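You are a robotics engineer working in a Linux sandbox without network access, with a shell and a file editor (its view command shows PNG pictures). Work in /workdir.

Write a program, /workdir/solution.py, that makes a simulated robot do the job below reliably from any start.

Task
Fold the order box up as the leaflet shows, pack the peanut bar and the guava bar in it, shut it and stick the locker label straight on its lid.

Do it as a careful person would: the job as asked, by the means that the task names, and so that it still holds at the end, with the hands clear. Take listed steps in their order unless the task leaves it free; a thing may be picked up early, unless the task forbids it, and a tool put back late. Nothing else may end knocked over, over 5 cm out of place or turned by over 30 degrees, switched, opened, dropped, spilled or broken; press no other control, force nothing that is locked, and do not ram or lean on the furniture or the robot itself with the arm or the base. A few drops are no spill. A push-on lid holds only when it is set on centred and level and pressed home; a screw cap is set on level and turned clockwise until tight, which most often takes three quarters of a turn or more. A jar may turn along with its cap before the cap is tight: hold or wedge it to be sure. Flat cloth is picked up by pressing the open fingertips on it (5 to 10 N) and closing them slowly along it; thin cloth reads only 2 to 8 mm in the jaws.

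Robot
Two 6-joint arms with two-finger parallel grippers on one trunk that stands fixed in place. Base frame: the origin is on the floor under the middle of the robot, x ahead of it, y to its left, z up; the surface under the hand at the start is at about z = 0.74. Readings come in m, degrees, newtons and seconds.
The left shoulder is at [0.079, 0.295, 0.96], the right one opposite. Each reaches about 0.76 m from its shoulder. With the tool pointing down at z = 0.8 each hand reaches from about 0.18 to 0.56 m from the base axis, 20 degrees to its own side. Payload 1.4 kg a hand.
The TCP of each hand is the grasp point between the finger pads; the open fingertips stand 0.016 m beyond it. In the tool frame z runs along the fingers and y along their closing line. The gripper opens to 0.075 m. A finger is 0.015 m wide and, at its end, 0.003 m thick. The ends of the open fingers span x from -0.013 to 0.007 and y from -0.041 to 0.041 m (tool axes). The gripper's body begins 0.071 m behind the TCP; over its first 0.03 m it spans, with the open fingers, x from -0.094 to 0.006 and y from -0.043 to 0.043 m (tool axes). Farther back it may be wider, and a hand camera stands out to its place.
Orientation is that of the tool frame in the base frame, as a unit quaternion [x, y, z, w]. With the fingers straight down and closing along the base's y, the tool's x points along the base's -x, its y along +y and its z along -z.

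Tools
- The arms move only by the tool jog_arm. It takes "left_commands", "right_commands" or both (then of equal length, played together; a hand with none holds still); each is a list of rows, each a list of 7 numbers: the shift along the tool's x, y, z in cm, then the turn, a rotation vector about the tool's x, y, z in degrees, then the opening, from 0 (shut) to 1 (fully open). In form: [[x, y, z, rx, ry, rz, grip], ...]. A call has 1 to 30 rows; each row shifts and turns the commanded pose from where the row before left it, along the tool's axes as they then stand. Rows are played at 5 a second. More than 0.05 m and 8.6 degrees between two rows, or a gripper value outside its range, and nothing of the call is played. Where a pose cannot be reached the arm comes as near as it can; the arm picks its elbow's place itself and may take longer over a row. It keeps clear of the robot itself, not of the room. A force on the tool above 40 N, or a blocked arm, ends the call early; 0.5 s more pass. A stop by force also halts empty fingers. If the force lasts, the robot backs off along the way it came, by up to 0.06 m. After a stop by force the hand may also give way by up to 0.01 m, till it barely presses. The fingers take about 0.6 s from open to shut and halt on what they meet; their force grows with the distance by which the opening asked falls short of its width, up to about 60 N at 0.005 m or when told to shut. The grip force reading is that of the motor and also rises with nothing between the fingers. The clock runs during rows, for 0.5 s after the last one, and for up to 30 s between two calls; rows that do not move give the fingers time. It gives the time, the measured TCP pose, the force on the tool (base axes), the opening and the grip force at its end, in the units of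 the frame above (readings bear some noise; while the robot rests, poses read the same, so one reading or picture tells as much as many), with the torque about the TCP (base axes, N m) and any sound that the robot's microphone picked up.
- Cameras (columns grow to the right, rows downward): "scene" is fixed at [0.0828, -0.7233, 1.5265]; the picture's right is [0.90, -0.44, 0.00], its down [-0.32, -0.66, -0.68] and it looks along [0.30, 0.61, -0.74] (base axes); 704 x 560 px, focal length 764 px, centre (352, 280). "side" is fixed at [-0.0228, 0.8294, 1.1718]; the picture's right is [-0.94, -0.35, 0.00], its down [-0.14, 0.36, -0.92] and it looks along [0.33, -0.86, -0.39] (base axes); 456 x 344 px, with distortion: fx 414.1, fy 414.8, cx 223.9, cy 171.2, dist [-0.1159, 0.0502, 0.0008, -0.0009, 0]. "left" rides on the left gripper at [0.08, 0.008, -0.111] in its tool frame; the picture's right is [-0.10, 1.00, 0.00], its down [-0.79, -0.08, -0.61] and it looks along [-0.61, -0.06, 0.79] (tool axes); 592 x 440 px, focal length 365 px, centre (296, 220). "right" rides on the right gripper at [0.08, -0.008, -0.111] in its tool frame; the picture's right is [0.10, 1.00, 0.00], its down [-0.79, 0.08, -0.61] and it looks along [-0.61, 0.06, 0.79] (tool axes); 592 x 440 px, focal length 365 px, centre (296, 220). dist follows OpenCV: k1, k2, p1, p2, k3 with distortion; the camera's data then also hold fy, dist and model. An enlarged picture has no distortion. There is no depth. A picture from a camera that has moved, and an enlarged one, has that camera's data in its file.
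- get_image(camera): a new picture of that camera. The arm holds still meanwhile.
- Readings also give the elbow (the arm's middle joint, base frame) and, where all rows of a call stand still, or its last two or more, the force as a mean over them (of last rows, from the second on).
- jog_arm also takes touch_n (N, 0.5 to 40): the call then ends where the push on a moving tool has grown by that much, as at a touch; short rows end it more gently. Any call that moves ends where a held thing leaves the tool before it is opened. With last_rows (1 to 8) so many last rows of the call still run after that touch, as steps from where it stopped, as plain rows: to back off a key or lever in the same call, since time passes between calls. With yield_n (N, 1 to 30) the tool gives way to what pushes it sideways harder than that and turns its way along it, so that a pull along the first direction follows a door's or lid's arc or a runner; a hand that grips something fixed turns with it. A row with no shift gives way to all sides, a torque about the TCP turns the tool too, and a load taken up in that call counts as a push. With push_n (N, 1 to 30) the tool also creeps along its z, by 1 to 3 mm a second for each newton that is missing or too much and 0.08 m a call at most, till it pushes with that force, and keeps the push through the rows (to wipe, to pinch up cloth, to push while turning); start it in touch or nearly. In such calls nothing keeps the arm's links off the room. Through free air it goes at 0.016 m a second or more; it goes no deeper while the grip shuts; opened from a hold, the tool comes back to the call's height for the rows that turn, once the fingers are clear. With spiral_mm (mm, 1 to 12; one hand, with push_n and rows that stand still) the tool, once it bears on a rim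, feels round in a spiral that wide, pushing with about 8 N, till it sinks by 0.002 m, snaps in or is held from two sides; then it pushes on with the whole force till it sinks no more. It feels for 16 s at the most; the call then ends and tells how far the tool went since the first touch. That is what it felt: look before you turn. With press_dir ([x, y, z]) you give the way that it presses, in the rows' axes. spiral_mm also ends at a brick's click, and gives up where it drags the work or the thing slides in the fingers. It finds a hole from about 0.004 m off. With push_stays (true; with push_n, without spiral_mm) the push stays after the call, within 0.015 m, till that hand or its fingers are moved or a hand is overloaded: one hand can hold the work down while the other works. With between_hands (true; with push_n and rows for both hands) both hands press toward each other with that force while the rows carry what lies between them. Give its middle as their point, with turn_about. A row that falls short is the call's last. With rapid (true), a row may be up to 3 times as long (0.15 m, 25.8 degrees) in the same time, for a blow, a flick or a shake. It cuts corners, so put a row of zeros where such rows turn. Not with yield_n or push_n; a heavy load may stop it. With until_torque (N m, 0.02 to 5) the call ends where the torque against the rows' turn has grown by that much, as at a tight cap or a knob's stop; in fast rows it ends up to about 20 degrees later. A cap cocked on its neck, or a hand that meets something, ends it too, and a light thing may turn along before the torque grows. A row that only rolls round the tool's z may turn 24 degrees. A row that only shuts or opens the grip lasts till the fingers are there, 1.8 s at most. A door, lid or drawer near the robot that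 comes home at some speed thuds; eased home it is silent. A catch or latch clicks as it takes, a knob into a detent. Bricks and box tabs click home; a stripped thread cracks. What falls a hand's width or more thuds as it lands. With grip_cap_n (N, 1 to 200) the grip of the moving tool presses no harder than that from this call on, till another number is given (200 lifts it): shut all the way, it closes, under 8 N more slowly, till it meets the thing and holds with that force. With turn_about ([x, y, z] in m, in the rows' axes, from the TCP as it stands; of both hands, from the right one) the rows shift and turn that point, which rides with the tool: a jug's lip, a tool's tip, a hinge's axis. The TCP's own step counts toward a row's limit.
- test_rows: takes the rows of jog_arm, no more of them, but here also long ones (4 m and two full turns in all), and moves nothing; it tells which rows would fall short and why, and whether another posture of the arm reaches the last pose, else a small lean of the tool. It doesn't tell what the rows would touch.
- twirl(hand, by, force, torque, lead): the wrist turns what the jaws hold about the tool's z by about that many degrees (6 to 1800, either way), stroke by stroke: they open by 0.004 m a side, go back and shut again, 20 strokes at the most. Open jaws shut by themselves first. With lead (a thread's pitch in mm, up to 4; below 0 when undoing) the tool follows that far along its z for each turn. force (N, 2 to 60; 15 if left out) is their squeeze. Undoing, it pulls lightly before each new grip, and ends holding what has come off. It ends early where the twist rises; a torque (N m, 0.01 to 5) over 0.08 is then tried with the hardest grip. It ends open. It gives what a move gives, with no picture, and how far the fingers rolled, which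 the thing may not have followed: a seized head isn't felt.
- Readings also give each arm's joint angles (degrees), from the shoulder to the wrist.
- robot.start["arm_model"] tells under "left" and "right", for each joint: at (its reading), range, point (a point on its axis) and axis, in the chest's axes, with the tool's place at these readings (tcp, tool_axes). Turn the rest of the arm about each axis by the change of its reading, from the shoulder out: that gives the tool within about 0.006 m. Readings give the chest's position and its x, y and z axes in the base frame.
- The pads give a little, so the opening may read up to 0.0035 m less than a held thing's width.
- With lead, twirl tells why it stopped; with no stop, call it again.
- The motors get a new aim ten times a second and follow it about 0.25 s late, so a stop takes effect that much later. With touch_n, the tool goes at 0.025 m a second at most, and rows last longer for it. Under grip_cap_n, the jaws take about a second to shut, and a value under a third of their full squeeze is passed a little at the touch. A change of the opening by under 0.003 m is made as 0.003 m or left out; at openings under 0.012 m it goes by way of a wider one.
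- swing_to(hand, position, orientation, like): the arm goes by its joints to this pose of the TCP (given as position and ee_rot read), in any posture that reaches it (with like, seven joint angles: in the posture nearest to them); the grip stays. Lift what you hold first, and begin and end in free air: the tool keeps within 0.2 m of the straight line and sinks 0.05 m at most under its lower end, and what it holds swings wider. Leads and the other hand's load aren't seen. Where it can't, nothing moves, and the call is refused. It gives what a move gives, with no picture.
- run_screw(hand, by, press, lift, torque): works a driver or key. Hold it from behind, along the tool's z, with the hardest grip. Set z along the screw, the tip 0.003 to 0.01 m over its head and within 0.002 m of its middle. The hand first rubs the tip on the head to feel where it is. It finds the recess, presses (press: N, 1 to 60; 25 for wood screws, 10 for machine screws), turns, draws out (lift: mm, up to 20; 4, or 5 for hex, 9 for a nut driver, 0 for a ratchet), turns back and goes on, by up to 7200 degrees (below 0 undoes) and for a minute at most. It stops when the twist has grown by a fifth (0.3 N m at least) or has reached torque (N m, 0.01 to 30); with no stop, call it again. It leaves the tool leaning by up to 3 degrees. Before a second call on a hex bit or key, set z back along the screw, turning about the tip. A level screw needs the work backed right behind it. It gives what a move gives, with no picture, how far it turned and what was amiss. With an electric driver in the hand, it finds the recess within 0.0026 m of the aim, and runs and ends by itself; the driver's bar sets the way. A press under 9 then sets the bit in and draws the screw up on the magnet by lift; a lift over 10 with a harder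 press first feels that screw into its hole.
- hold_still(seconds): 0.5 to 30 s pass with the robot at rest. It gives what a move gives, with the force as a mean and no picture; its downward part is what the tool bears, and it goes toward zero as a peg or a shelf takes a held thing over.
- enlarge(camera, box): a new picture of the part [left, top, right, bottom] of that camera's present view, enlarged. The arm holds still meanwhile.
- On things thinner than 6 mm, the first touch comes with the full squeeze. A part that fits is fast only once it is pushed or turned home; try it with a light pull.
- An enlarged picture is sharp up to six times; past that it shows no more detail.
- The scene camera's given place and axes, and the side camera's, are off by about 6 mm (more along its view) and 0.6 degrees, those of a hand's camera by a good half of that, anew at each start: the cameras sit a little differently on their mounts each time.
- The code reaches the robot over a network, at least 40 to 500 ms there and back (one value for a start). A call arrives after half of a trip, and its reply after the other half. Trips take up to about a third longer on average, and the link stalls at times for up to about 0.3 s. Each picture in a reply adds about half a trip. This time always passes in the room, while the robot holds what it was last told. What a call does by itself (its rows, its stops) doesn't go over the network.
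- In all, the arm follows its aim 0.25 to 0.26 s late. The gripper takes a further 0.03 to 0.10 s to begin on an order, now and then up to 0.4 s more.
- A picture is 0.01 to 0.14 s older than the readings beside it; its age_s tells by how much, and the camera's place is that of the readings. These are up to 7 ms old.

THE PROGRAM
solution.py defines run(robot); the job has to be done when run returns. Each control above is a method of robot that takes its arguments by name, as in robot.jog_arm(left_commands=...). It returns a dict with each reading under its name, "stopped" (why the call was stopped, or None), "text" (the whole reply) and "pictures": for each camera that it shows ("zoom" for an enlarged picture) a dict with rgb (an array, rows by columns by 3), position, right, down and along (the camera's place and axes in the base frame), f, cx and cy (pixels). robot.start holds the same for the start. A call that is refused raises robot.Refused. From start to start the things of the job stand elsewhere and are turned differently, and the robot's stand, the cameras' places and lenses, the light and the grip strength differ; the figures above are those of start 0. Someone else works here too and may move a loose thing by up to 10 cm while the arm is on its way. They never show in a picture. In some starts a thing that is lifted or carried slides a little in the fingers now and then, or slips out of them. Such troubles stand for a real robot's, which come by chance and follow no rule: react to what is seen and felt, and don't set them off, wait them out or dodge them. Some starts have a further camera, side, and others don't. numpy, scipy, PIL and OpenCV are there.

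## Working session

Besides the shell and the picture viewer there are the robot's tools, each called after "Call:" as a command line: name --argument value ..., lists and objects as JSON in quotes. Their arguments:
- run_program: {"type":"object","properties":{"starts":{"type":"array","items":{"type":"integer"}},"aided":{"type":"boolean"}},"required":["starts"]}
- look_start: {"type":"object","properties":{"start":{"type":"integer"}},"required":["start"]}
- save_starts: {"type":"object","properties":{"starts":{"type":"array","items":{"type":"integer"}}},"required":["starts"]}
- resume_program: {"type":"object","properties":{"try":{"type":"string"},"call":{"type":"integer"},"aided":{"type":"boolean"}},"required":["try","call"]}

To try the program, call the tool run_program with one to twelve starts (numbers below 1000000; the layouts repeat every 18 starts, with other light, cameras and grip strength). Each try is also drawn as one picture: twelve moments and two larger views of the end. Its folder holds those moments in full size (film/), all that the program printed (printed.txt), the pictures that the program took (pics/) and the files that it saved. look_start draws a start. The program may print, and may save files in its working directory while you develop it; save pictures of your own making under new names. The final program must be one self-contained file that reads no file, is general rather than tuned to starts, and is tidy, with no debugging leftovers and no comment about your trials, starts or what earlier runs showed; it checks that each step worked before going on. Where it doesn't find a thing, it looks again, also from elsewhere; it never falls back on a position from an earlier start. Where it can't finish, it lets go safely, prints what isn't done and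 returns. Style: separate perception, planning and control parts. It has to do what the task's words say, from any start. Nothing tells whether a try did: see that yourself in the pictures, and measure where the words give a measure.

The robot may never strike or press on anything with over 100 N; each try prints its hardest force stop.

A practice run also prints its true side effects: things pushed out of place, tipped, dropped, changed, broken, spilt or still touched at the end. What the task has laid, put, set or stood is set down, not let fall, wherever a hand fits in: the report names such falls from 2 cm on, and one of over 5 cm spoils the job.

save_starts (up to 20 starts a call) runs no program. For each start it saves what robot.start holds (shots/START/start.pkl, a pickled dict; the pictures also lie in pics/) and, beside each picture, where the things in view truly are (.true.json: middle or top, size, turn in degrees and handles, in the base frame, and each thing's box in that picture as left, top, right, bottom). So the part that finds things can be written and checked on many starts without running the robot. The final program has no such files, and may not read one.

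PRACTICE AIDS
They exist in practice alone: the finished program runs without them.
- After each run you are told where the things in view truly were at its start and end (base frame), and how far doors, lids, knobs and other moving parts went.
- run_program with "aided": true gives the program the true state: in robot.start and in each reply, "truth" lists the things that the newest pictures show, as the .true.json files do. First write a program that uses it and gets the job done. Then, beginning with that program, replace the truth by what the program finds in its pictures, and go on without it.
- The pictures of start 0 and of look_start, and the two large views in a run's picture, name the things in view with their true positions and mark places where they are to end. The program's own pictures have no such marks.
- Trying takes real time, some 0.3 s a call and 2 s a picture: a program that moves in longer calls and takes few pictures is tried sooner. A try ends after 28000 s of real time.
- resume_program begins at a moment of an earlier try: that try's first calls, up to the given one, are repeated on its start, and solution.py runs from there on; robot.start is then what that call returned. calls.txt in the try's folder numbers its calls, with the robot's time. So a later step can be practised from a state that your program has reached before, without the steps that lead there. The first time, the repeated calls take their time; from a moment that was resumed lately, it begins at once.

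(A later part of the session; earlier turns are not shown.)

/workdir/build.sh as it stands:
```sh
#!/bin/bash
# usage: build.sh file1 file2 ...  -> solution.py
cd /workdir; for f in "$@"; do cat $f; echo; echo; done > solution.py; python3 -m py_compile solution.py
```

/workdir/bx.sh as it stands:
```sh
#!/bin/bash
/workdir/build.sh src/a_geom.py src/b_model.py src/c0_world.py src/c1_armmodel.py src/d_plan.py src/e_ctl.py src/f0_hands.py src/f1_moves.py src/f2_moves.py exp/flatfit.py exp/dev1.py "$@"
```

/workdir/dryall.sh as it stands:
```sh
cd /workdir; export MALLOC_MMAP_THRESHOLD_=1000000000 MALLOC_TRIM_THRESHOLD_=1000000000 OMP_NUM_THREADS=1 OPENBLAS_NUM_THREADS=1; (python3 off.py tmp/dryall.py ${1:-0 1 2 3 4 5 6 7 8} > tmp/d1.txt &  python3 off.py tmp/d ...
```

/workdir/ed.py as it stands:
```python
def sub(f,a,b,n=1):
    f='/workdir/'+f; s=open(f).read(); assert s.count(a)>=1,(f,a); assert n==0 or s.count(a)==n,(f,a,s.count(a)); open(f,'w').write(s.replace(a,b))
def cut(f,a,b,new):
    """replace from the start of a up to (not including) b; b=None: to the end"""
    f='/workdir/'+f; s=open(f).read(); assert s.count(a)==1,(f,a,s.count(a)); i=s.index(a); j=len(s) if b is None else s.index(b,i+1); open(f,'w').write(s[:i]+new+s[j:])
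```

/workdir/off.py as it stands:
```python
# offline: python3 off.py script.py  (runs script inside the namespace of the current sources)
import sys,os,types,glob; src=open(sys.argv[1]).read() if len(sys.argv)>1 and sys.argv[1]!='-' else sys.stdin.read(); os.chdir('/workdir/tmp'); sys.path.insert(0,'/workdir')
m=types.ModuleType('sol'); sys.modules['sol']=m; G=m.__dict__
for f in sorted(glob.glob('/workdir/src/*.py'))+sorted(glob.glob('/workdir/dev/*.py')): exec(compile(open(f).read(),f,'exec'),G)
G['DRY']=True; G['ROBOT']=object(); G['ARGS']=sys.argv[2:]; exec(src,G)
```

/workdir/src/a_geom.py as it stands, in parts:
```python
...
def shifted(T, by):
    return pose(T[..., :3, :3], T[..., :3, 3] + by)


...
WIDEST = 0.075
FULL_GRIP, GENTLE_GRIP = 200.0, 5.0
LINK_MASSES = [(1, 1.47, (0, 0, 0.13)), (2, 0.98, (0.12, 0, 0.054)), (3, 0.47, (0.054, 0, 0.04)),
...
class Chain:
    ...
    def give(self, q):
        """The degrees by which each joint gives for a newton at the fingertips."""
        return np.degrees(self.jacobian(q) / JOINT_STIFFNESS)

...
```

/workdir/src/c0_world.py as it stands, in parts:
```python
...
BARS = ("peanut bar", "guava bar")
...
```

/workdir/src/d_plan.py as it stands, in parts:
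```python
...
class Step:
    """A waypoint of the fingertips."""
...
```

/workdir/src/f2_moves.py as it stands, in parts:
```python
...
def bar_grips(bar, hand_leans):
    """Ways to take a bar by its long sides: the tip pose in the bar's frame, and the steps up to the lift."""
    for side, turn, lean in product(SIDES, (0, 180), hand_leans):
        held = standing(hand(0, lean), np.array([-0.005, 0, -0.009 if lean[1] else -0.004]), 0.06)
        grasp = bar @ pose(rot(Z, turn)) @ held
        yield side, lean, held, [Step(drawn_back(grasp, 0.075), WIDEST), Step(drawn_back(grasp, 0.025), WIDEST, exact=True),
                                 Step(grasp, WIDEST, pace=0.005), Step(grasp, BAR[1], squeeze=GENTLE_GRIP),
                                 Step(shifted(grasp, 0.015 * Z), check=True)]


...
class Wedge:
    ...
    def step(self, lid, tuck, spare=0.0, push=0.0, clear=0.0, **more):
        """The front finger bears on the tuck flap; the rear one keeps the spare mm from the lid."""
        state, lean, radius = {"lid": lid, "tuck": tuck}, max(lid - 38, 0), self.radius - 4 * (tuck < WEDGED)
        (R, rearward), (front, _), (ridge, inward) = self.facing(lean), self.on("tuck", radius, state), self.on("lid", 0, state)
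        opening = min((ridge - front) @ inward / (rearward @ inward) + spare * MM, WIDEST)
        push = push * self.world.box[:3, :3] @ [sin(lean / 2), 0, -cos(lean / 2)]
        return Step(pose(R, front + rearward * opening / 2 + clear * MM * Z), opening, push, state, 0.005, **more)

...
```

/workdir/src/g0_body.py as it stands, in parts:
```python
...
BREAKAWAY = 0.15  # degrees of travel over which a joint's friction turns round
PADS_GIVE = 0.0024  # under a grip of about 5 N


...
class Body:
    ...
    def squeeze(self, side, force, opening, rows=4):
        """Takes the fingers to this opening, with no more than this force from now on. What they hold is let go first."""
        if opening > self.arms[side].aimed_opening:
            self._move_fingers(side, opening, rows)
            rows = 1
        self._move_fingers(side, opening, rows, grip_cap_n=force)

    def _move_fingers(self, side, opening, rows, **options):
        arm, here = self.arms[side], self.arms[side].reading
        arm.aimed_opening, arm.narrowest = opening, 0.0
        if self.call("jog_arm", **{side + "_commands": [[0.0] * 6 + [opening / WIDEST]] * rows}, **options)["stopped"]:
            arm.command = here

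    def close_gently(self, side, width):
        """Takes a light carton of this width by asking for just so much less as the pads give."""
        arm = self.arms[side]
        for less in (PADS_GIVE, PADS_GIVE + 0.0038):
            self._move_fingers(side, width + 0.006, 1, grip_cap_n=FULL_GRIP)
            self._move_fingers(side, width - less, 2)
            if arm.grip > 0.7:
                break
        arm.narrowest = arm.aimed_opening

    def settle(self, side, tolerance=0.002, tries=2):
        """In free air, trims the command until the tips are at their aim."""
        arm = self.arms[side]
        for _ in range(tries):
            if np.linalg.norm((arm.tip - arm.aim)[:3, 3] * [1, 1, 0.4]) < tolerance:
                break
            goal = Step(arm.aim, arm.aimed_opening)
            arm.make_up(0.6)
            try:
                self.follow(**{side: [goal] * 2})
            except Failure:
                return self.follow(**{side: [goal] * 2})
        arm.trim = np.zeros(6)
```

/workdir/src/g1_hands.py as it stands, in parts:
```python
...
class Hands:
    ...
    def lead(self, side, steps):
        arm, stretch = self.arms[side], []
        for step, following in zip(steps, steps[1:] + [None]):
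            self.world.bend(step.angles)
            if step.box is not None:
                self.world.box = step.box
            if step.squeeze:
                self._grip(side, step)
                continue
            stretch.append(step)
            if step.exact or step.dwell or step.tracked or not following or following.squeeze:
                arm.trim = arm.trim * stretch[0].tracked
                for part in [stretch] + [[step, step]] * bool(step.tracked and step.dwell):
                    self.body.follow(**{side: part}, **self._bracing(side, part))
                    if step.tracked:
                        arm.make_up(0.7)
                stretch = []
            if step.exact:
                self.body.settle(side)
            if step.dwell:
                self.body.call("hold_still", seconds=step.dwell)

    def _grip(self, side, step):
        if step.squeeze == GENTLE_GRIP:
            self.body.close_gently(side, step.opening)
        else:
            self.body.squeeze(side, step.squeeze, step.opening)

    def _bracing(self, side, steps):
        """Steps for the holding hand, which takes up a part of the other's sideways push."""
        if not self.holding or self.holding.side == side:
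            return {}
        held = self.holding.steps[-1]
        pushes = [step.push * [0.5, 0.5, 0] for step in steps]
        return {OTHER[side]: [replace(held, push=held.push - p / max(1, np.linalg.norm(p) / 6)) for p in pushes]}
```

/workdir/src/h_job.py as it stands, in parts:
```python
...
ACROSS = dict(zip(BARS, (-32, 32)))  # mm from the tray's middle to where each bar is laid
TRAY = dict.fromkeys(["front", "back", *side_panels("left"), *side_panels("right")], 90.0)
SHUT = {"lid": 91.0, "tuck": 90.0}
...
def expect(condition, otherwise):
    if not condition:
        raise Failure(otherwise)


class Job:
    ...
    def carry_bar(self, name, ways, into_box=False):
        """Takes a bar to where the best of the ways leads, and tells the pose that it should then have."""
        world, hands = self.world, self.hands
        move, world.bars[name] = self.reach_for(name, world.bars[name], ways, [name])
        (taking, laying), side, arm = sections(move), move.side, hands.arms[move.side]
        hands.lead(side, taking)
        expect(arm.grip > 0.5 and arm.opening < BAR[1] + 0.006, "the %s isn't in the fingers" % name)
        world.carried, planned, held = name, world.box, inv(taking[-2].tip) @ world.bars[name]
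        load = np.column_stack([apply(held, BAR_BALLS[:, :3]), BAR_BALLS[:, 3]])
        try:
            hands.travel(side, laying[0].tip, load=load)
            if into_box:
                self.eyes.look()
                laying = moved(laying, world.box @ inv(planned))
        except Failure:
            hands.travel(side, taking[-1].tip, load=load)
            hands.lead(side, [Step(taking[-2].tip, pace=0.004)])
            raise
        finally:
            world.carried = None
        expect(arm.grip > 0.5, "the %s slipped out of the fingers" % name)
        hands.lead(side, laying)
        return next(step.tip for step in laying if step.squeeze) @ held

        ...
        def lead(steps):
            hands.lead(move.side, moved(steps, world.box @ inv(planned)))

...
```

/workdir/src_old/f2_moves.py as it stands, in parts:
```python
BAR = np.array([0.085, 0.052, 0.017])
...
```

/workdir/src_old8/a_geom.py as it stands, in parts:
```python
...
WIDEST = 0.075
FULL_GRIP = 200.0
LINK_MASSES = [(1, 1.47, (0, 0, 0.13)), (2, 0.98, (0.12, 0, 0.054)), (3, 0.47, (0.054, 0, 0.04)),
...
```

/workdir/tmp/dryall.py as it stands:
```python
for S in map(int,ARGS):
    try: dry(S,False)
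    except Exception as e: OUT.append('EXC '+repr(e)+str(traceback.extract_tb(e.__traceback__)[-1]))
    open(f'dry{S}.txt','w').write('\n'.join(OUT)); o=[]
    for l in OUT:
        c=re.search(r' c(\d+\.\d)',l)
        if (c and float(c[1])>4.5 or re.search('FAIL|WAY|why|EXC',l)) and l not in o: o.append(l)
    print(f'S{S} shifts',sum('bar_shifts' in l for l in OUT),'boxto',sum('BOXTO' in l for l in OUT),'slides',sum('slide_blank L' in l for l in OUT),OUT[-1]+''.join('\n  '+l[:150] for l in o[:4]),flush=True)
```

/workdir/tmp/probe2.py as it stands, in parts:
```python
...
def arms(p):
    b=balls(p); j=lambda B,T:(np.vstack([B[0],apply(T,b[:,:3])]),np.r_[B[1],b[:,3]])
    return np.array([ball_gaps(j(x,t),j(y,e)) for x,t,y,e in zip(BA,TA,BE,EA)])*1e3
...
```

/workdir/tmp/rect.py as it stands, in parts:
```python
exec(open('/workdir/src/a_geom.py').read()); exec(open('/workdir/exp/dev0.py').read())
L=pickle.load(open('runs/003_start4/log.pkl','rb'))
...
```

```bash
cd /workdir
python3 - <<'E'
from ed import *
sub('src/a_geom.py','FULL_GRIP, GENTLE_GRIP = 200.0, 5.0','FULL_GRIP = 200.0')
sub('src/g0_body.py','PADS_GIVE = 0.0024  # under a grip of about 5 N\n','')
cut('src/g0_body.py','    def close_gently(self, side, width):','    def settle(','''    def close_gently(self, side, width, force, give):
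        """Takes a light carton of this width with no more than this force, asking for only so much less as it may give."""
        arm = self.arms[side]
        for less in (give, give + 0.002):
            self._move_fingers(side, width + 0.006, 1, grip_cap_n=force)
            self._move_fingers(side, width - less, 2)
            if arm.grip > 0.7:
                break
        arm.narrowest = arm.aimed_opening

''')
cut('src/g1_hands.py','    def _grip(self, side, step):','    def _bracing(','')
sub('src/g1_hands.py','self._grip(side, step)','self.body.squeeze(side, step.squeeze, step.opening)')
sub('src/f2_moves.py','''Step(grasp, WIDEST, pace=0.005), Step(grasp, BAR[1], squeeze=GENTLE_GRIP),
                                 Step(shifted(grasp, 0.015 * Z), check=True)]''','''Step(grasp, WIDEST, pace=0.005), Step(shifted(grasp, 0.015 * Z), check=True)]''')
sub('src/h_job.py','''        hands.lead(side, taking)
        expect(arm.grip > 0.5 and''','''        hands.lead(side, taking[:-1])
        hands.body.close_gently(side, BAR[1], *BAR_GRIPS[name])
        hands.lead(side, taking[-1:])
        expect(arm.grip > 0.5 and''')
sub('src/h_job.py','''TRAY = dict''','''BAR_GRIPS = dict(zip(BARS, ((8.0, 0.005), (FULL_GRIP, 0.0024))))  # the firmer bar is held by force, the softer one by width
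TRAY = dict''')
E
grep -n "close_gently" -A12 src/g0_body.py | head -30; cat src/c3_things.py; sed -n 95,203p src/g2_eyes.py
```

```text
186:    def close_gently(self, side, width, force, give):
187-        """Takes a light carton of this width with no more than this force, asking for only so much less as it may give."""
188-        arm = self.arms[side]
189-        for less in (give, give + 0.002):
190-            self._move_fingers(side, width + 0.006, 1, grip_cap_n=force)
191-            self._move_fingers(side, width - less, 2)
192-            if arm.grip > 0.7:
193-                break
194-        arm.narrowest = arm.aimed_opening
195-
196-    def settle(self, side, tolerance=0.002, tries=2):
197-        """In free air, trims the command until the tips are at their aim."""
198-        arm = self.arms[side]
def grid(xs, ys, z):
    return np.stack(np.broadcast_arrays(xs[:, None], ys, z), axis=-1)


WORK_AREA = grid(np.arange(0.15, 0.65, 0.012), np.arange(-0.33, 0.33, 0.012), TABLE).reshape(-1, 1, 3)


def table_colour(picture):
    view = View(picture, camera_pose(picture), 1.0)
    colours = view.sample(view.project(WORK_AREA))[:, 0]
    colours = colours[colours[:, 2] > 0.8 * np.percentile(colours[colours[:, 2] > 1, 2], 90)]
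    return np.median(colours, axis=0)


def search_box(views, angles, yaws):
    """The pose in which the box, folded as it is, has card inside its edges and none outside."""
    frames, edges = np.array(list(panel_frames(angles).values()))[EDGE_PANEL], EDGES
    rims = [np.einsum("nij,nj->ni", frames[:, :3, :3], edges[:, :3] + by * edges[:, 3:6]) + frames[:, :3, 3] for by in (-0.011, 0.011)]
    scores = 0.0
    for view in views:
        inner, outer = (rim[edges[:, 6] > 0][::6] for rim in rims)
        mask = np.maximum(is_card(view.image), 0.5 * (view.image[..., 1] < 0.4)).astype(np.float32) - 0.5
        scores += np.array([sum(sign * view.sample(view.project(WORK_AREA + rim @ rot(Z, yaw).T), mask).sum(axis=1)
                                for sign, rim in ((2, inner), (-1, outer))) for yaw in yaws])
    turn, spot = np.unravel_index(scores.argmax(), scores.shape)
    return pose(rot(Z, yaws[turn]), WORK_AREA[spot, 0] + Z * CARD / 2)


def align_to_blank(view, box):
    """Roughly, the place from which the flat blank would have the silhouette that a view shows."""
    cell, middle = 0.004, 100
    blank = np.full((2 * middle, 2 * middle), -1.0)
    for panel in PANELS.values():
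        cv2.fillPoly(blank, [np.int32(np.round(panel.outline[:, 1::-1] / cell + middle))], 1.0)
    blank, cardness = cv2.GaussianBlur(blank, (0, 0), 2.5), view.cardness[::3, ::3]
    rays, cardness = view.rays()[::3, ::3][cardness != 0], cardness[cardness != 0]

    def misses(values):
        place = inv(box) @ misplaced(view.place, values)
        ways = rays @ place[:3, :3].T
        spots = place[:2, 3] + ways[:, :2] * place[2, 3] / np.maximum(-ways[:, 2:], 0.01)
        expected = map_coordinates(blank, spots.T / cell + middle, order=1, mode="nearest")
        return np.r_[0.6 * (expected - cardness), values / np.repeat(view.doubt, 3)]

    return misplaced(view.place, least_squares(misses, np.zeros(6), x_scale=np.repeat(view.doubt, 3), max_nfev=30).x)


def is_yellow(warm, red):
    return (warm - red > 0.58) & (red > 0.12)


def is_red(warm, red):
    return (red > 0.4) & (warm - red < 0.3 * red)


def is_lime(warm, red):
    return (warm - red > 0.5) & (red < 0.03)


# What is looked for: colour, size and height of the middle. Of the label it is the strip along its far edge.
LOOKS = {"peanut bar": (is_yellow, BAR, TABLE + BAR[2] / 2),
         "guava bar": (is_red, BAR, TABLE + BAR[2] / 2),
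         "label": (is_lime, np.array([0.0105, 0.076, 0.0]), TABLE + FEEDER[2] + 0.0005)}
STRIP_TO_LABEL = pose(p=(-0.0178, 0.0, 0.0))


def patches(view, name, height):
    """The patches of a thing's colour that lie over the table, largest first: where each is, and its outline."""
    mask = LOOKS[name][0](*tints(view.image)) & (view.image[..., 0] > 0.15)
    bridge = int(0.007 * view.f / np.linalg.norm(view.place[:3, 3] - WORK_AREA.mean(axis=0))) * 2 + 3
    mask = cv2.morphologyEx(cv2.medianBlur(mask.astype(np.uint8), 3), cv2.MORPH_CLOSE, np.ones((bridge, bridge), np.uint8))
    found = []
    for outline in cv2.findContours(mask, cv2.RETR_EXTERNAL, cv2.CHAIN_APPROX_SIMPLE)[0]:
        ray = view.place[:3, :3] @ np.r_[((outline.min(axis=0) + outline.max(axis=0))[0] / 2 - view.centre) / view.f, 1]
        depth = (height - view.place[2, 3]) / ray[2]
        place, area = view.place[:3, 3] + depth * ray, cv2.contourArea(outline) * (depth / view.f) ** 2
        if depth > 0 and 0.1 < place[0] < 0.82 and abs(place[1]) < 0.72 and 5e-5 < area < 0.01:
            found.append((area, pose(p=place), outline[:, 0]))
    return [entry[1:] for entry in sorted(found, key=lambda entry: -entry[0])]


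def fit_thing(view, name, height):
    """The pose of a thing that lies level with its middle at this height; None if the view doesn't show it whole."""
    corners = np.array(list(product((-0.5, 0.5), repeat=3))) * LOOKS[name][1]
    ways = np.array([cos(np.arange(0, 360, 3)), sin(np.arange(0, 360, 3))])
    for start, outline in patches(view, name, height)[:3]:
        extent, pixel = (outline @ ways).max(axis=0), (inv(view.place) @ start)[2, 3] / view.f / MM

        def placed(values):
            return shifted(slid(start, [*values[:2], wrap(values[2], 180)]), values[4] * MM * Z)

        def misses(values):
            return np.r_[((view.project(apply(placed(values), corners)) @ ways).max(axis=0) - extent) * pixel - values[3],
                         values[4] / view.doubt[0] * 0.8]

        best = min((least_squares(misses, [0, 0, yaw, 0, 0], loss="soft_l1", f_scale=0.7, max_nfev=25) for yaw in (-60, 1, 60)),
                   key=lambda result: result.cost)
        if np.percentile(np.abs(best.fun), 90) < 2.2 and abs(best.x[3]) < 2 + 2 * pixel and abs(best.x[4]) < min(0.08 * pixel * view.f, 25):
            return placed(best.x) @ (STRIP_TO_LABEL if name == "label" else np.eye(4))
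    return None


def fit_strip(views, guess):
    """The pose of the label's strip in the air, near the guess, where a part of it may be hidden; None if no view shows it."""
    ends, lines = np.outer((-0.5, 0.5), LOOKS["label"][1] * Y), []
    for view in views:
        pixel = (inv(view.place) @ guess)[2, 3] / view.f / MM
        for _, outline in patches(view, "label", guess[2, 3])[:1]:
            middle, sides, angle = cv2.minAreaRect(outline)
            if max(sides) * pixel > 30 and np.linalg.norm(view.project(guess[:3, 3]) - middle) * pixel < 40:
                lines.append((view, middle, rot(Z, angle + 90 * (sides[1] > sides[0]))[:2, :2] * pixel, max(sides) * pixel))

    def misses(values):
        rows = [values / (8, 8, 6, 4, 1, 10)]
        for view, middle, axes, length in lines:
            along, across = ((view.project(apply(guess @ nudge(values), ends)) - middle) @ axes).T
            hidden = abs(np.ptp(view.project(apply(guess, ends)) @ axes[:, 0]) - length)
            rows.append([along.mean() / (2 + hidden), across.mean() / 2, (across[1] - across[0]) / (1 + hidden / 10)])
        return np.concatenate(rows)

    return guess @ nudge(least_squares(misses, np.zeros(6), loss="soft_l1", f_scale=2).x) if lines else None


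def find_table_edge(view):
    """The x of the table's front edge, or that of the robot's shelf if the view shows no edge before it."""
    eye, xs = view.place[:3, 3], np.arange(0.13, 0.37, 0.002)
    colours = view.sample(view.project(grid(xs, np.arange(-0.4, 0.45, 0.005), TABLE)))
    bare = ((np.abs(tints(colours)[0]) < 0.15) & (colours[..., 1] > 0.5))[5:] & (colours[:-5, :, 1] > 0.01)
    sharp = np.abs(np.log(colours[5:] / colours[:-5])).max(axis=2) > 0.12
    hidden = SHELF_FRONT + max(0.0, SHELF_FRONT - eye[0]) * (SHELF_TOP - TABLE) / (eye[2] - SHELF_TOP)
    edges = xs[2:-3][((bare & sharp).sum(axis=1) > 12 + 0.65 * bare.sum(axis=1)) & (xs[2:-3] > hidden + 0.02)]
    return edges.max(initial=SHELF_FRONT) - 0.004


def find_leaflet(views):
    """How well the leaflet's two rows of five brown drawings are seen, and the pose of the middle of its foot."""
    columns = (0.083 * np.arange(-2, 3)[:, None] + [-0.022, 0, 0.022]).ravel()
    drawn, blank = (grid(-np.array(heights), columns, 0.0).reshape(-1, 3) @ rot(Y, 90 + LEAFLET_LEAN).T
                    for heights in ((0.062, 0.084, 0.2, 0.218), (0.018, 0.135, 0.16, 0.29)))

    def merit(view, feet):
        brown = np.where(tints(view.image[::COARSE, ::COARSE])[0] > 0.08, np.abs(view.cardness), view.cardness / 2)
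        on, off = (view.sample(view.project(apply(feet, spots)) / COARSE, brown) for spots in (drawn, blank))
        return on.mean(axis=1) - 1.5 * np.maximum(off, 0).mean(axis=1)

    spots, found = grid(np.arange(0.5, 0.93, 0.01), np.arange(-0.3, 0.4, 0.012), TABLE).reshape(-1, 3), []
    for yaw in np.arange(-27, 28, 3):
        merits = sum(merit(view, pose(rot(Z, yaw), spots)) for view in views)
        found.append((merits.max(), pose(rot(Z, yaw), spots[merits.argmax()])))
    return max(found, key=lambda entry: entry[0])
            self.hands.travel(side, self.hands.planner.best(moves, ()).steps[0].tip, WIDEST)
        except Failure:
            return []
        fit = self._shot(self.view(side), (12, 4))
        return [(arm.q.copy(), arm.slip.copy(), fit)] if fit else []

    def survey(self):
        """Finds all that lies and stands round the box."""
        world = self.world
        views = [self.view(camera) for camera in ("scene", *SIDES)]
        world.table_edge = max(find_table_edge(view) for view in views)
        merit, foot = find_leaflet(views)
        if merit < 0.55:
            views += map(self.view, self._from_above([np.array([0.66, y, TABLE + 0.07]) for y in (0.15, -0.1)]))
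            merit, foot = find_leaflet(views)
        world.leaflet = foot if merit > 0.35 else None
        world.label = self.locate("label", world.label)
        for name in BARS:
            world.bars[name] = self.locate(name, world.bars.get(name))
        self.hands.park(*SIDES)

    def _overviews(self, place, face=Z):
        """Ways for a free hand to look down on a place: the more squarely on its face the better, with some chance among them."""
        moves, sides = [], [side for side in SIDES if side != self.hands.carrying]
        for side, heading, lean in product(sides, range(-120, 121, 30), leans(0, 20, 35, 50)):
            tip = pose(hand(heading, lean), place) @ pose(p=(0.03, 0, -0.19))
            slope = 1 - face @ unit((tip @ self.body.arms[side].model.mount)[:3, 3] - place)
            moves.append(Move(side, [Step(tip, WIDEST)], 2 * slope + np.hypot(*lean) / 80 + self.hands.planner.random.random() / 2))
        return moves

    def _from_above(self, places):
        """Takes a hand to look down on each place of a list, which may grow meanwhile, and names its camera."""
        for _ in range(14):
            if places:
                try:
                    move = self.hands.planner.best(self._overviews(places.pop(0)), (), limit=3.0)
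                    self.hands.approach(move)
                except Failure:
                    continue
                yield move.side

    def spot(self, camera, name, near=None, height=None, glimpses=None):
        """The pose of a bar or the label as one camera shows it, or None. Where only a part of it shows, that is a glimpse."""
        height = height or LOOKS[name][2]
        found = None if near is None else fit_thing(self.view(camera, around(near[:3, 3], 0.08)), name, height)
        if found is None:
            for place, _ in patches(self.view(camera), name, height)[:1]:
                found = fit_thing(self.view(camera, around(place[:3, 3], 0.09)), name, height)
                if glimpses is not None:
                    glimpses.insert(0, place[:3, 3])
        if name in BARS and near is not None and found is not None and found[:3, 0] @ near[:3, 0] < 0:
            found = slid(found, (0, 0, 180))
        return found

    def locate(self, name, near=None, first=()):
        places = ([] if near is None else [near[:3, 3]]) + SEARCHED[::-1 if name == "label" else 1]
        for camera in in_turn(first, self.fixed, self._from_above(places)):
            found = self.spot(camera, name, near, glimpses=places)
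            if found is not None:
                return found
        raise Failure("the %s isn't seen" % name)

    def is_in_box(self, name):
        middle = self.world.box[:3, 3]
        for camera in in_turn(SIDES, self.fixed, self._from_above([middle])):
            for place, _ in patches(self.view(camera, around(middle, 0.12)), name, TABLE + CARD + BAR[2])[:1]:
                if (np.abs((inv(self.world.box) @ place)[:2, 3]) < (0.05, 0.078)).all():
                    return True
        return False

    def held_strip(self, guess, move):
        """The pose of the label's strip in the hand that is about to make this move, which the other hand
        comes to look at; None if it isn't there."""
        for _ in range(3):
            with suppress(Failure):
                overview = self.hands.planner.best_beside(self._overviews(guess[:3, 3], guess[:3, 2]), (), move, 0.06)
                if overview.cost < 6:
                    self.hands.travel(overview.side, overview.steps[0].tip, WIDEST)
            strip = fit_strip([self.view(camera, around(guess[:3, 3], 0.07)) for camera in (*self.fixed, *SIDES)], guess)
            if strip is not None:
                return strip
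        return None

    def label_on(self, place):
        """The pose of the label if it is seen to lie about there, else None."""
        for camera in in_turn(self.fixed, SIDES, self._from_above([place[:3, 3]] * 2)):
            label = self.spot(camera, "label", place, place[2, 3])
            if label is not None and gap(label, place)[0] < 0.04:
                return label
        return None

    def look(self, cameras=None, reach=8):
        """Measures the box and its creases, and tells how far it has moved."""
        world = self.world
        cameras, fast = cameras or [*self.fixed, *SIDES], NAMES if world.is_flat else world.fast
        views = [self.view(camera, around(world.corners(), 0.04)) for camera in cameras]
        fit = fit_box(views, world.box, world.angles, world.worked, fast, reach)
        if fit.support()[1] < 0.85 and 5 < world.angles["bottom"] + world.angles["back"] < 60:
            rocked = {**world.angles, "bottom": world.angles["back"], "back": world.angles["bottom"]}
            fit = better(fit, fit_box(views, world.box, rocked, world.worked, fast, reach))
        if fit.support()[1] < 0.55:
            views = [self.view(camera, around(world.corners(), 0.12)) for camera in cameras]
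            box = search_box(views, world.angles, yaw_of(world.box) + np.arange(-42, 43, 6))
            fit = better(fit, fit_box(views, box, world.angles, world.worked, fast, 20))
            if fit.support()[1] < 0.3:
                raise Failure("the box isn't seen")
        distance = apart(fit.box, world.box)
        world.box, world.angles, world.worked = fit.box, fit.angles, {}
        return distance
```

```bash
cd /workdir && grep -n "spot.*None" runs/11[2-7]_*/log.txt | cut -c1-100 | head -40; ls runs/112_start128/pics | wc -l; grep -n "spot\|FAIL\|==\ 1[45]" runs/112_start128/log.txt | cut -c1-150; grep -n "^def show" -A14 off.py
```

```text
runs/112_start116/log.txt:3:11 7s    spot scene peanut bar None
runs/112_start116/log.txt:7:62 102s    spot scene peanut bar None
runs/112_start116/log.txt:100:587 1192s    spot scene peanut bar None
runs/112_start116/log.txt:102:592 1200s    spot scene guava bar None
runs/112_start116/log.txt:108:616 1239s    spot scene guava bar None
runs/112_start118/log.txt:143:841 1420s    spot scene label None
runs/112_start118/log.txt:147:859 1468s    spot scene label None
runs/112_start126/log.txt:2:17 23s    spot scene peanut bar None
runs/112_start126/log.txt:3:21 23s    spot scene guava bar None
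runs/112_start126/log.txt:7:71 97s    spot scene peanut bar None
runs/112_start126/log.txt:8:75 97s    spot scene guava bar None
runs/112_start126/log.txt:13:92 154s    spot scene peanut bar None
runs/112_start126/log.txt:85:608 1048s    spot scene peanut bar None
runs/112_start126/log.txt:87:612 1048s    spot scene guava bar None
runs/112_start128/log.txt:3:9 7s    spot scene label None
runs/112_start128/log.txt:4:11 13s    spot left label None
runs/112_start128/log.txt:5:16 24s    spot right label None
runs/112_start128/log.txt:25:100 166s    spot scene peanut bar None
runs/112_start128/log.txt:119:640 1076s    spot scene peanut bar None
runs/112_start128/log.txt:127:668 1110s    spot scene peanut bar None
runs/112_start128/log.txt:128:672 1116s    spot left peanut bar None
runs/112_start128/log.txt:129:676 1118s    spot left peanut bar None
runs/112_start128/log.txt:130:680 1120s    spot left peanut bar None
runs/112_start128/log.txt:131:684 1122s    spot left peanut bar None
runs/112_start128/log.txt:132:688 1125s    spot left peanut bar None
runs/112_start128/log.txt:133:692 1128s    spot left peanut bar None
runs/112_start128/log.txt:134:696 1133s    spot left peanut bar None
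runs/112_start128/log.txt:135:700 1137s    spot left peanut bar None
runs/112_start128/log.txt:136:704 1139s    spot left peanut bar None
runs/112_start128/log.txt:137:709 1147s    spot left peanut bar None
runs/112_start128/log.txt:138:714 1156s    spot left peanut bar None
runs/112_start128/log.txt:139:718 1159s    spot left peanut bar None
runs/112_start128/log.txt:140:722 1165s    spot left peanut bar None
runs/112_start128/log.txt:141:726 1168s    spot left peanut bar None
runs/112_start128/log.txt:143:736 1178s    spot scene peanut bar None
runs/112_start128/log.txt:144:740 1186s    spot left peanut bar None
runs/112_start128/log.txt:145:744 1188s    spot left peanut bar None
runs/112_start128/log.txt:146:749 1196s    spot left peanut bar None
runs/112_start128/log.txt:147:754 1204s    spot left peanut bar None
runs/112_start128/log.txt:148:758 1207s    spot left peanut bar None
788
3:9 7s    spot scene label None
4:11 13s    spot left label None
5:16 24s    spot right label None
16:64 106s    spot left peanut bar 355,288,-17.5 E-0.1,-0.4,0.1 z-2
19:72 118s   FAIL the peanut bar slipped out of the fingers ['break_creases', 'place_blank', 'shift_bar', 'carry_bar']
22:84 144s    spot left peanut bar 408,380,-4.3 E1.4,0.8,-0.7 z-5
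24:86 147s    spot left peanut bar 404,380,-4.0 E-2.9,1.3,-0.3 z-3
25:100 166s    spot scene peanut bar None
26:102 171s    spot left peanut bar 406,389,-0.8 E-4.7,1.3,-0.2 z-0
28:107 175s    spot left guava bar 512,325,65.5 E-1.3,4.9,0.1 z-3
30:119 196s    spot scene guava bar 551,337,-0.1 E-1.1,1.1,-0.4 z1
114:621 1053s == 14 packing the peanut bar (real 1685 cpu 93)
119:640 1076s    spot scene peanut bar None
120:642 1080s    spot left peanut bar 405,390,-1.0 E-5.4,1.6,-0.4 z1
121:643 1080s    spot scene guava bar 551,337,-0.0 E-1.1,1.1,-0.4 z1
123:645 1085s    spot left peanut bar 408,389,-0.6 E-2.1,0.7,0.1 z-0
126:657 1100s   FAIL the peanut bar slipped out of the fingers ['pack', 'carry_bar']
127:668 1110s    spot scene peanut bar None
128:672 1116s    spot left peanut bar None
129:676 1118s    spot left peanut bar None
130:680 1120s    spot left peanut bar None
131:684 1122s    spot left peanut bar None
132:688 1125s    spot left peanut bar None
133:692 1128s    spot left peanut bar None
134:696 1133s    spot left peanut bar None
135:700 1137s    spot left peanut bar None
136:704 1139s    spot left peanut bar None
137:709 1147s    spot left peanut bar None
138:714 1156s    spot left peanut bar None
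139:718 1159s    spot left peanut bar None
140:722 1165s    spot left peanut bar None
141:726 1168s    spot left peanut bar None
142:726 1168s   FAIL the peanut bar isn't seen ['pack', 'locate']
143:736 1178s    spot scene peanut bar None
144:740 1186s    spot left peanut bar None
145:744 1188s    spot left peanut bar None
146:749 1196s    spot left peanut bar None
147:754 1204s    spot left peanut bar None
148:758 1207s    spot left peanut bar None
149:762 1211s    spot left peanut bar None
150:766 1214s    spot left peanut bar None
151:770 1216s    spot left peanut bar None
152:774 1222s    spot left peanut bar None
153:778 1225s    spot left peanut bar None
154:782 1230s    spot left peanut bar None
155:786 1235s    spot left peanut bar None
156:790 1240s    spot left peanut bar None
157:794 1242s    spot left peanut bar None
158:794 1242s   FAIL the peanut bar isn't seen ['pack', 'locate']grep: warning: stray \ before white space
```

```bash
cd /workdir && ./dryall.sh "4 16" "1 8" 2>&1 | tail -12 | cut -c1-250; ./build.sh src/*.py; wc solution.py; python3 -m pyflakes solution.py 2>&1 | head
```

```text
S4 shifts 1 boxto 2 slides 1 t=1047 calls 383
S16 shifts 2 boxto 2 slides 2 t=1089 calls 395
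S1 shifts 2 boxto 6 slides 2 t=1136 calls 423
   # back_wall_folds L (-60, 15) c4.9 lw:5@2 | hold R (10, -200, 1.5, 0) c0.3 
S8 shifts 1 boxto 1 slides 1 t=1038 calls 373
   # back_wall_folds R (90, 0) c5.3 leaflet:9@2 | hold L (10, 200, 1.5, 0) c0.2 
  2907  19066 155262 solution.py
python3.13: No module named pyflakes
```

Call:
run_program --starts '[143,144,145,146,147,148,149,150,151,152,153,160]'

```text
start 143: the program ran to its end; ended at 1335 s after 849 calls; force stops 0; side effects: none; picture: runs/118_start143/film.png
truly, at the start (base frame, m): order box middle [0.329, 0.022, 0.741], turned -93.0 degrees; peanut bar middle [0.216, 0.393, 0.748], turned 100.0 degrees; order box inside top [0.333, 0.022, 0.743], turned -93.0 degrees; guava bar middle [0.435, 0.34, 0.748], turned 19.0 degrees; locker label middle [0.405, -0.236, 0.815], turned -94.0 degrees; order box left inner wall middle [0.34, 0.208, 0.741], turned to 0.0 degrees (shut 90.0, open 0.0); order box left wall top middle [0.339, 0.177, 0.741], turned to 0.0 degrees (shut 90.0, open 0.0); order box right front ear middle [0.238, -0.088, 0.741], turned to -0.0 degrees (shut 90.0, open 0.0); order box left outer wall middle [0.337, 0.144, 0.741], turned to -0.0 degrees (shut 90.0, open 0.0); order box right outer wall middle [0.322, -0.1, 0.741], turned to -0.0 degrees (shut 90.0, open 0.0); order box left front ear middle [0.252, 0.142, 0.741], turned to -0.0 degrees (shut 90.0, open 0.0); order box front wall middle [0.244, 0.027, 0.741], turned to 0.0 degrees (shut 90.0, open 0.0); order box right wall top middle [0.32, -0.133, 0.741], turned to 0.0 degrees (shut 90.0, open 0.0); order box right inner wall middle [0.318, -0.164, 0.741], turned to 0.0 degrees (shut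 90.0, open 0.0); order box left back ear middle [0.42, 0.132, 0.741], turned to 0.0 degrees (shut 90.0, open 0.0); order box right back ear middle [0.406, -0.098, 0.741], turned to 0.0 degrees (shut 90.0, open 0.0)
truly, at the end (base frame, m): order box middle [0.395, 0.103, 0.741], turned -90.0 degrees; peanut bar middle [0.398, 0.071, 0.751], turned 89.0 degrees; order box inside top [0.399, 0.103, 0.743], turned -90.0 degrees; guava bar middle [0.4, 0.134, 0.751], turned 89.0 degrees; locker label middle [0.397, 0.102, 0.799], turned -91.0 degrees; label feeder middle [0.465, -0.24, 0.777], turned -94.0 degrees; order box left wall top middle [0.396, 0.193, 0.8], turned to 87.7 degrees (shut 90.0, open 0.0); order box left front ear middle [0.364, 0.193, 0.77], turned to 89.5 degrees (shut 90.0, open 0.0); order box left outer wall middle [0.396, 0.197, 0.771], turned to 89.5 degrees (shut 90.0, open 0.0); order box left inner wall middle [0.396, 0.19, 0.771], turned to 91.6 degrees (shut 90.0, open 0.0); order box left lid wing middle [0.396, 0.183, 0.776], turned to 96.5 degrees (shut 90.0, open 0.0); order box left back ear middle [0.427, 0.193, 0.769], turned to 89.5 degrees (shut 90.0, open 0.0); order box lid middle [0.395, 0.103, 0.797], turned to 91.2 degrees (shut 90.0, open 0.0); order box front wall middle [0.338, 0.103, 0.77], turned to 89.2 degrees (shut 90.0, open 0.0); order box tuck flap middle [0.341, 0.103, 0.769], turned to 88.4 degrees (shut 90.0, open 0.0); order box right wall top middle [0.395, 0.013, 0.8], turned to 88.7 degrees (shut 90.0, open 0.0)
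truly, parts that move: order box left inner wall turns from 90 (shut) to 0 (open) degrees: 0 at the start, 0 to 109.8 on the way, 91.6 at the end; order box left wall top turns from 90 (shut) to 0 (open) degrees: 0 at the start, -0.2 to 98.5 on the way, 87.7 at the end; order box right front ear turns from 90 (shut) to 0 (open) degrees: -0 at the start, -27.6 to 150.2 on the way, 89.5 at the end; order box left outer wall turns from 90 (shut) to 0 (open) degrees: -0 at the start, -0 to 90.4 on the way, 89.5 at the end; order box right outer wall turns from 90 (shut) to 0 (open) degrees: -0 at the start, -0 to 90.5 on the way, 89.5 at the end; order box left front ear turns from 90 (shut) to 0 (open) degrees: -0 at the start, -27.6 to 153.5 on the way, 89.5 at the end; order box front wall turns from 90 (shut) to 0 (open) degrees: 0 at the start, 0 to 146.2 on the way, 89.2 at the end; order box right wall top turns from 90 (shut) to 0 (open) degrees: 0 at the start, -0.1 to 91.2 on the way, 88.7 at the end

start 144: the program ran to its end; ended at 1523 s after 763 calls; force stops 1, the hardest at 40 N; side effects: none; picture: runs/118_start144/film.png
truly, at the start (base frame, m): order box middle [0.346, 0.008, 0.741], turned -71.0 degrees; peanut bar middle [0.411, 0.255, 0.748], turned 12.0 degrees; order box inside top [0.35, 0.01, 0.743], turned -71.0 degrees; guava bar middle [0.297, 0.344, 0.748], turned -157.0 degrees; locker label middle [0.268, -0.398, 0.815], turned -74.0 degrees; order box right front ear middle [0.303, -0.127, 0.741], turned to -0.0 degrees (shut 90.0, open 0.0); order box right outer wall middle [0.386, -0.107, 0.741], turned to -0.0 degrees (shut 90.0, open 0.0); order box front wall middle [0.265, -0.019, 0.741],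 turned to 0.0 degrees (shut 90.0, open 0.0); order box left back ear middle [0.389, 0.144, 0.741], turned to 0.0 degrees (shut 90.0, open 0.0); order box right wall top middle [0.396, -0.138, 0.741], turned to 0.0 degrees (shut 90.0, open 0.0); order box left inner wall middle [0.286, 0.185, 0.741], turned to 0.0 degrees (shut 90.0, open 0.0); order box left wall top middle [0.296, 0.155, 0.741], turned to 0.0 degrees (shut 90.0, open 0.0); order box left lid wing middle [0.474, 0.161, 0.741], turned to 0.0 degrees (shut 90.0, open 0.0); order box right inner wall middle [0.406, -0.168, 0.741], turned to 0.0 degrees (shut 90.0, open 0.0); order box left outer wall middle [0.306, 0.124, 0.741], turned to -0.0 degrees (shut 90.0, open 0.0); order box right back ear middle [0.463, -0.073, 0.741], turned to 0.0 degrees (shut 90.0, open 0.0)
truly, at the end (base frame, m): order box middle [0.39, 0.027, 0.741], turned -77.0 degrees; peanut bar middle [0.401, -0.004, 0.751], turned 102.0 degrees; order box inside top [0.394, 0.027, 0.743], turned -77.0 degrees; guava bar middle [0.385, 0.059, 0.751], turned -77.0 degrees; locker label middle [0.393, 0.025, 0.799], turned -77.0 degrees; label feeder middle [0.326, -0.382, 0.777], turned -74.0 degrees; order box right wall top middle [0.41, -0.061, 0.8], turned to 89.2 degrees (shut 90.0, open 0.0); order box right front ear middle [0.379, -0.068, 0.769], turned to 89.5 degrees (shut 90.0, open 0.0); order box right outer wall middle [0.411, -0.065, 0.771], turned to 89.5 degrees (shut 90.0, open 0.0); order box left wall top middle [0.37, 0.115, 0.8], turned to 87.7 degrees (shut 90.0, open 0.0); order box right inner wall middle [0.409, -0.058, 0.771], turned to 90.1 degrees (shut 90.0, open 0.0); order box right lid wing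 middle [0.408, -0.051, 0.776], turned to 96.4 degrees (shut 90.0, open 0.0); order box right back ear middle [0.44, -0.054, 0.769], turned to 89.5 degrees (shut 90.0, open 0.0); order box left outer wall middle [0.369, 0.118, 0.771], turned to 89.5 degrees (shut 90.0, open 0.0); order box left back ear middle [0.4, 0.121, 0.769], turned to 89.5 degrees (shut 90.0, open 0.0); order box left inner wall middle [0.371, 0.111, 0.771], turned to 91.5 degrees (shut 90.0, open 0.0)
truly, parts that move: order box right front ear turns from 90 (shut) to 0 (open) degrees: -0 at the start, -39.8 to 156.4 on the way, 89.5 at the end; order box right outer wall turns from 90 (shut) to 0 (open) degrees: -0 at the start, -0.1 to 90.4 on the way, 89.5 at the end; order box front wall turns from 90 (shut) to 0 (open) degrees: 0 at the start, 0 to 149.5 on the way, 89.3 at the end; order box left back ear turns from 90 (shut) to 0 (open) degrees: 0 at the start, -31.3 to 152.8 on the way, 89.5 at the end; order box right wall top turns from 90 (shut) to 0 (open) degrees: 0 at the start, -0.3 to 94.1 on the way, 89.2 at the end; order box left inner wall turns from 90 (shut) to 0 (open) degrees: 0 at the start, 0 to 109.7 on the way, 91.5 at the end; order box left wall top turns from 90 (shut) to 0 (open) degrees: 0 at the start, -0.2 to 95.2 on the way, 87.7 at the end; order box left lid wing turns from 90 (shut) to 0 (open) degrees: 0 at the start, 0 to 159.8 on the way, 95.4 at the end

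start 145: the program ran to its end; ended at 1421 s after 932 calls; force stops 1, the hardest at 40 N; side effects: none; picture: runs/118_start145/film.png
truly, at the start (base frame, m): order box middle [0.265, 0.152, 0.741], turned -100.0 degrees; peanut bar middle [0.433, 0.394, 0.748], turned -55.0 degrees; order box inside top [0.269, 0.151, 0.743], turned -100.0 degrees; guava bar middle [0.232, 0.493, 0.748], turned -31.0 degrees; locker label middle [0.44, -0.245, 0.815], turned -91.0 degrees; order box right outer wall middle [0.243, 0.032, 0.741], turned to -0.0 degrees (shut 90.0, open 0.0); order box right wall top middle [0.237, 0.0, 0.741], turned to 0.0 degrees (shut 90.0, open 0.0); order box right back ear middle [0.327, 0.024, 0.741], turned to 0.0 degrees (shut 90.0, open 0.0); order box right inner wall middle [0.232, -0.032, 0.741], turned to 0.0 degrees (shut 90.0, open 0.0); order box right front ear middle [0.162, 0.054, 0.741], turned to -0.0 degrees (shut 90.0, open 0.0); order box back wall middle [0.35, 0.137, 0.741], turned to -0.0 degrees (shut 90.0, open 0.0); order box front wall middle [0.181, 0.167, 0.741], turned to 0.0 degrees (shut 90.0, open 0.0); order box right lid wing middle [0.414, 0.02, 0.741], turned to 0.0 degrees (shut 90.0, open 0.0); order box lid middle [0.432, 0.122, 0.741], turned to -0.0 degrees (shut 90.0, open 0.0); order box left inner wall middle [0.299, 0.336, 0.741], turned to 0.0 degrees (shut 90.0, open 0.0); order box left wall top middle [0.293, 0.304, 0.741], turned to 0.0 degrees (shut 90.0, open 0.0)
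truly, at the end (base frame, m): order box middle [0.384, 0.104, 0.741], turned -91.0 degrees; peanut bar middle [0.386, 0.073, 0.751], turned -92.0 degrees; order box inside top [0.388, 0.104, 0.743], turned -91.0 degrees; guava bar middle [0.384, 0.137, 0.751], turned -92.0 degrees; locker label middle [0.383, 0.104, 0.799], turned -91.0 degrees; order box left wall top middle [0.386, 0.194, 0.8], turned to 87.3 degrees (shut 90.0, open 0.0); order box left front ear middle [0.354, 0.195, 0.769], turned to 89.5 degrees (shut 90.0, open 0.0); order box left outer wall middle [0.386, 0.197, 0.771], turned to 89.5 degrees (shut 90.0, open 0.0); order box left inner wall middle [0.386, 0.19, 0.771], turned to 92.0 degrees (shut 90.0, open 0.0); order box left lid wing middle [0.386, 0.184, 0.776], turned to 95.4 degrees (shut 90.0, open 0.0); order box left back ear middle [0.417, 0.193, 0.769], turned to 89.5 degrees (shut 90.0, open 0.0); label feeder middle [0.5, -0.246, 0.777], turned -91.0 degrees; order box lid middle [0.384, 0.104, 0.797], turned to 91.2 degrees (shut 90.0, open 0.0); order box front wall middle [0.327, 0.105, 0.77], turned to 89.3 degrees (shut 90.0, open 0.0); order box tuck flap middle [0.33, 0.105, 0.769], turned to 88.3 degrees (shut 90.0, open 0.0); order box right wall top middle [0.382, 0.014, 0.8], turned to 88.0 degrees (shut 90.0, open 0.0)
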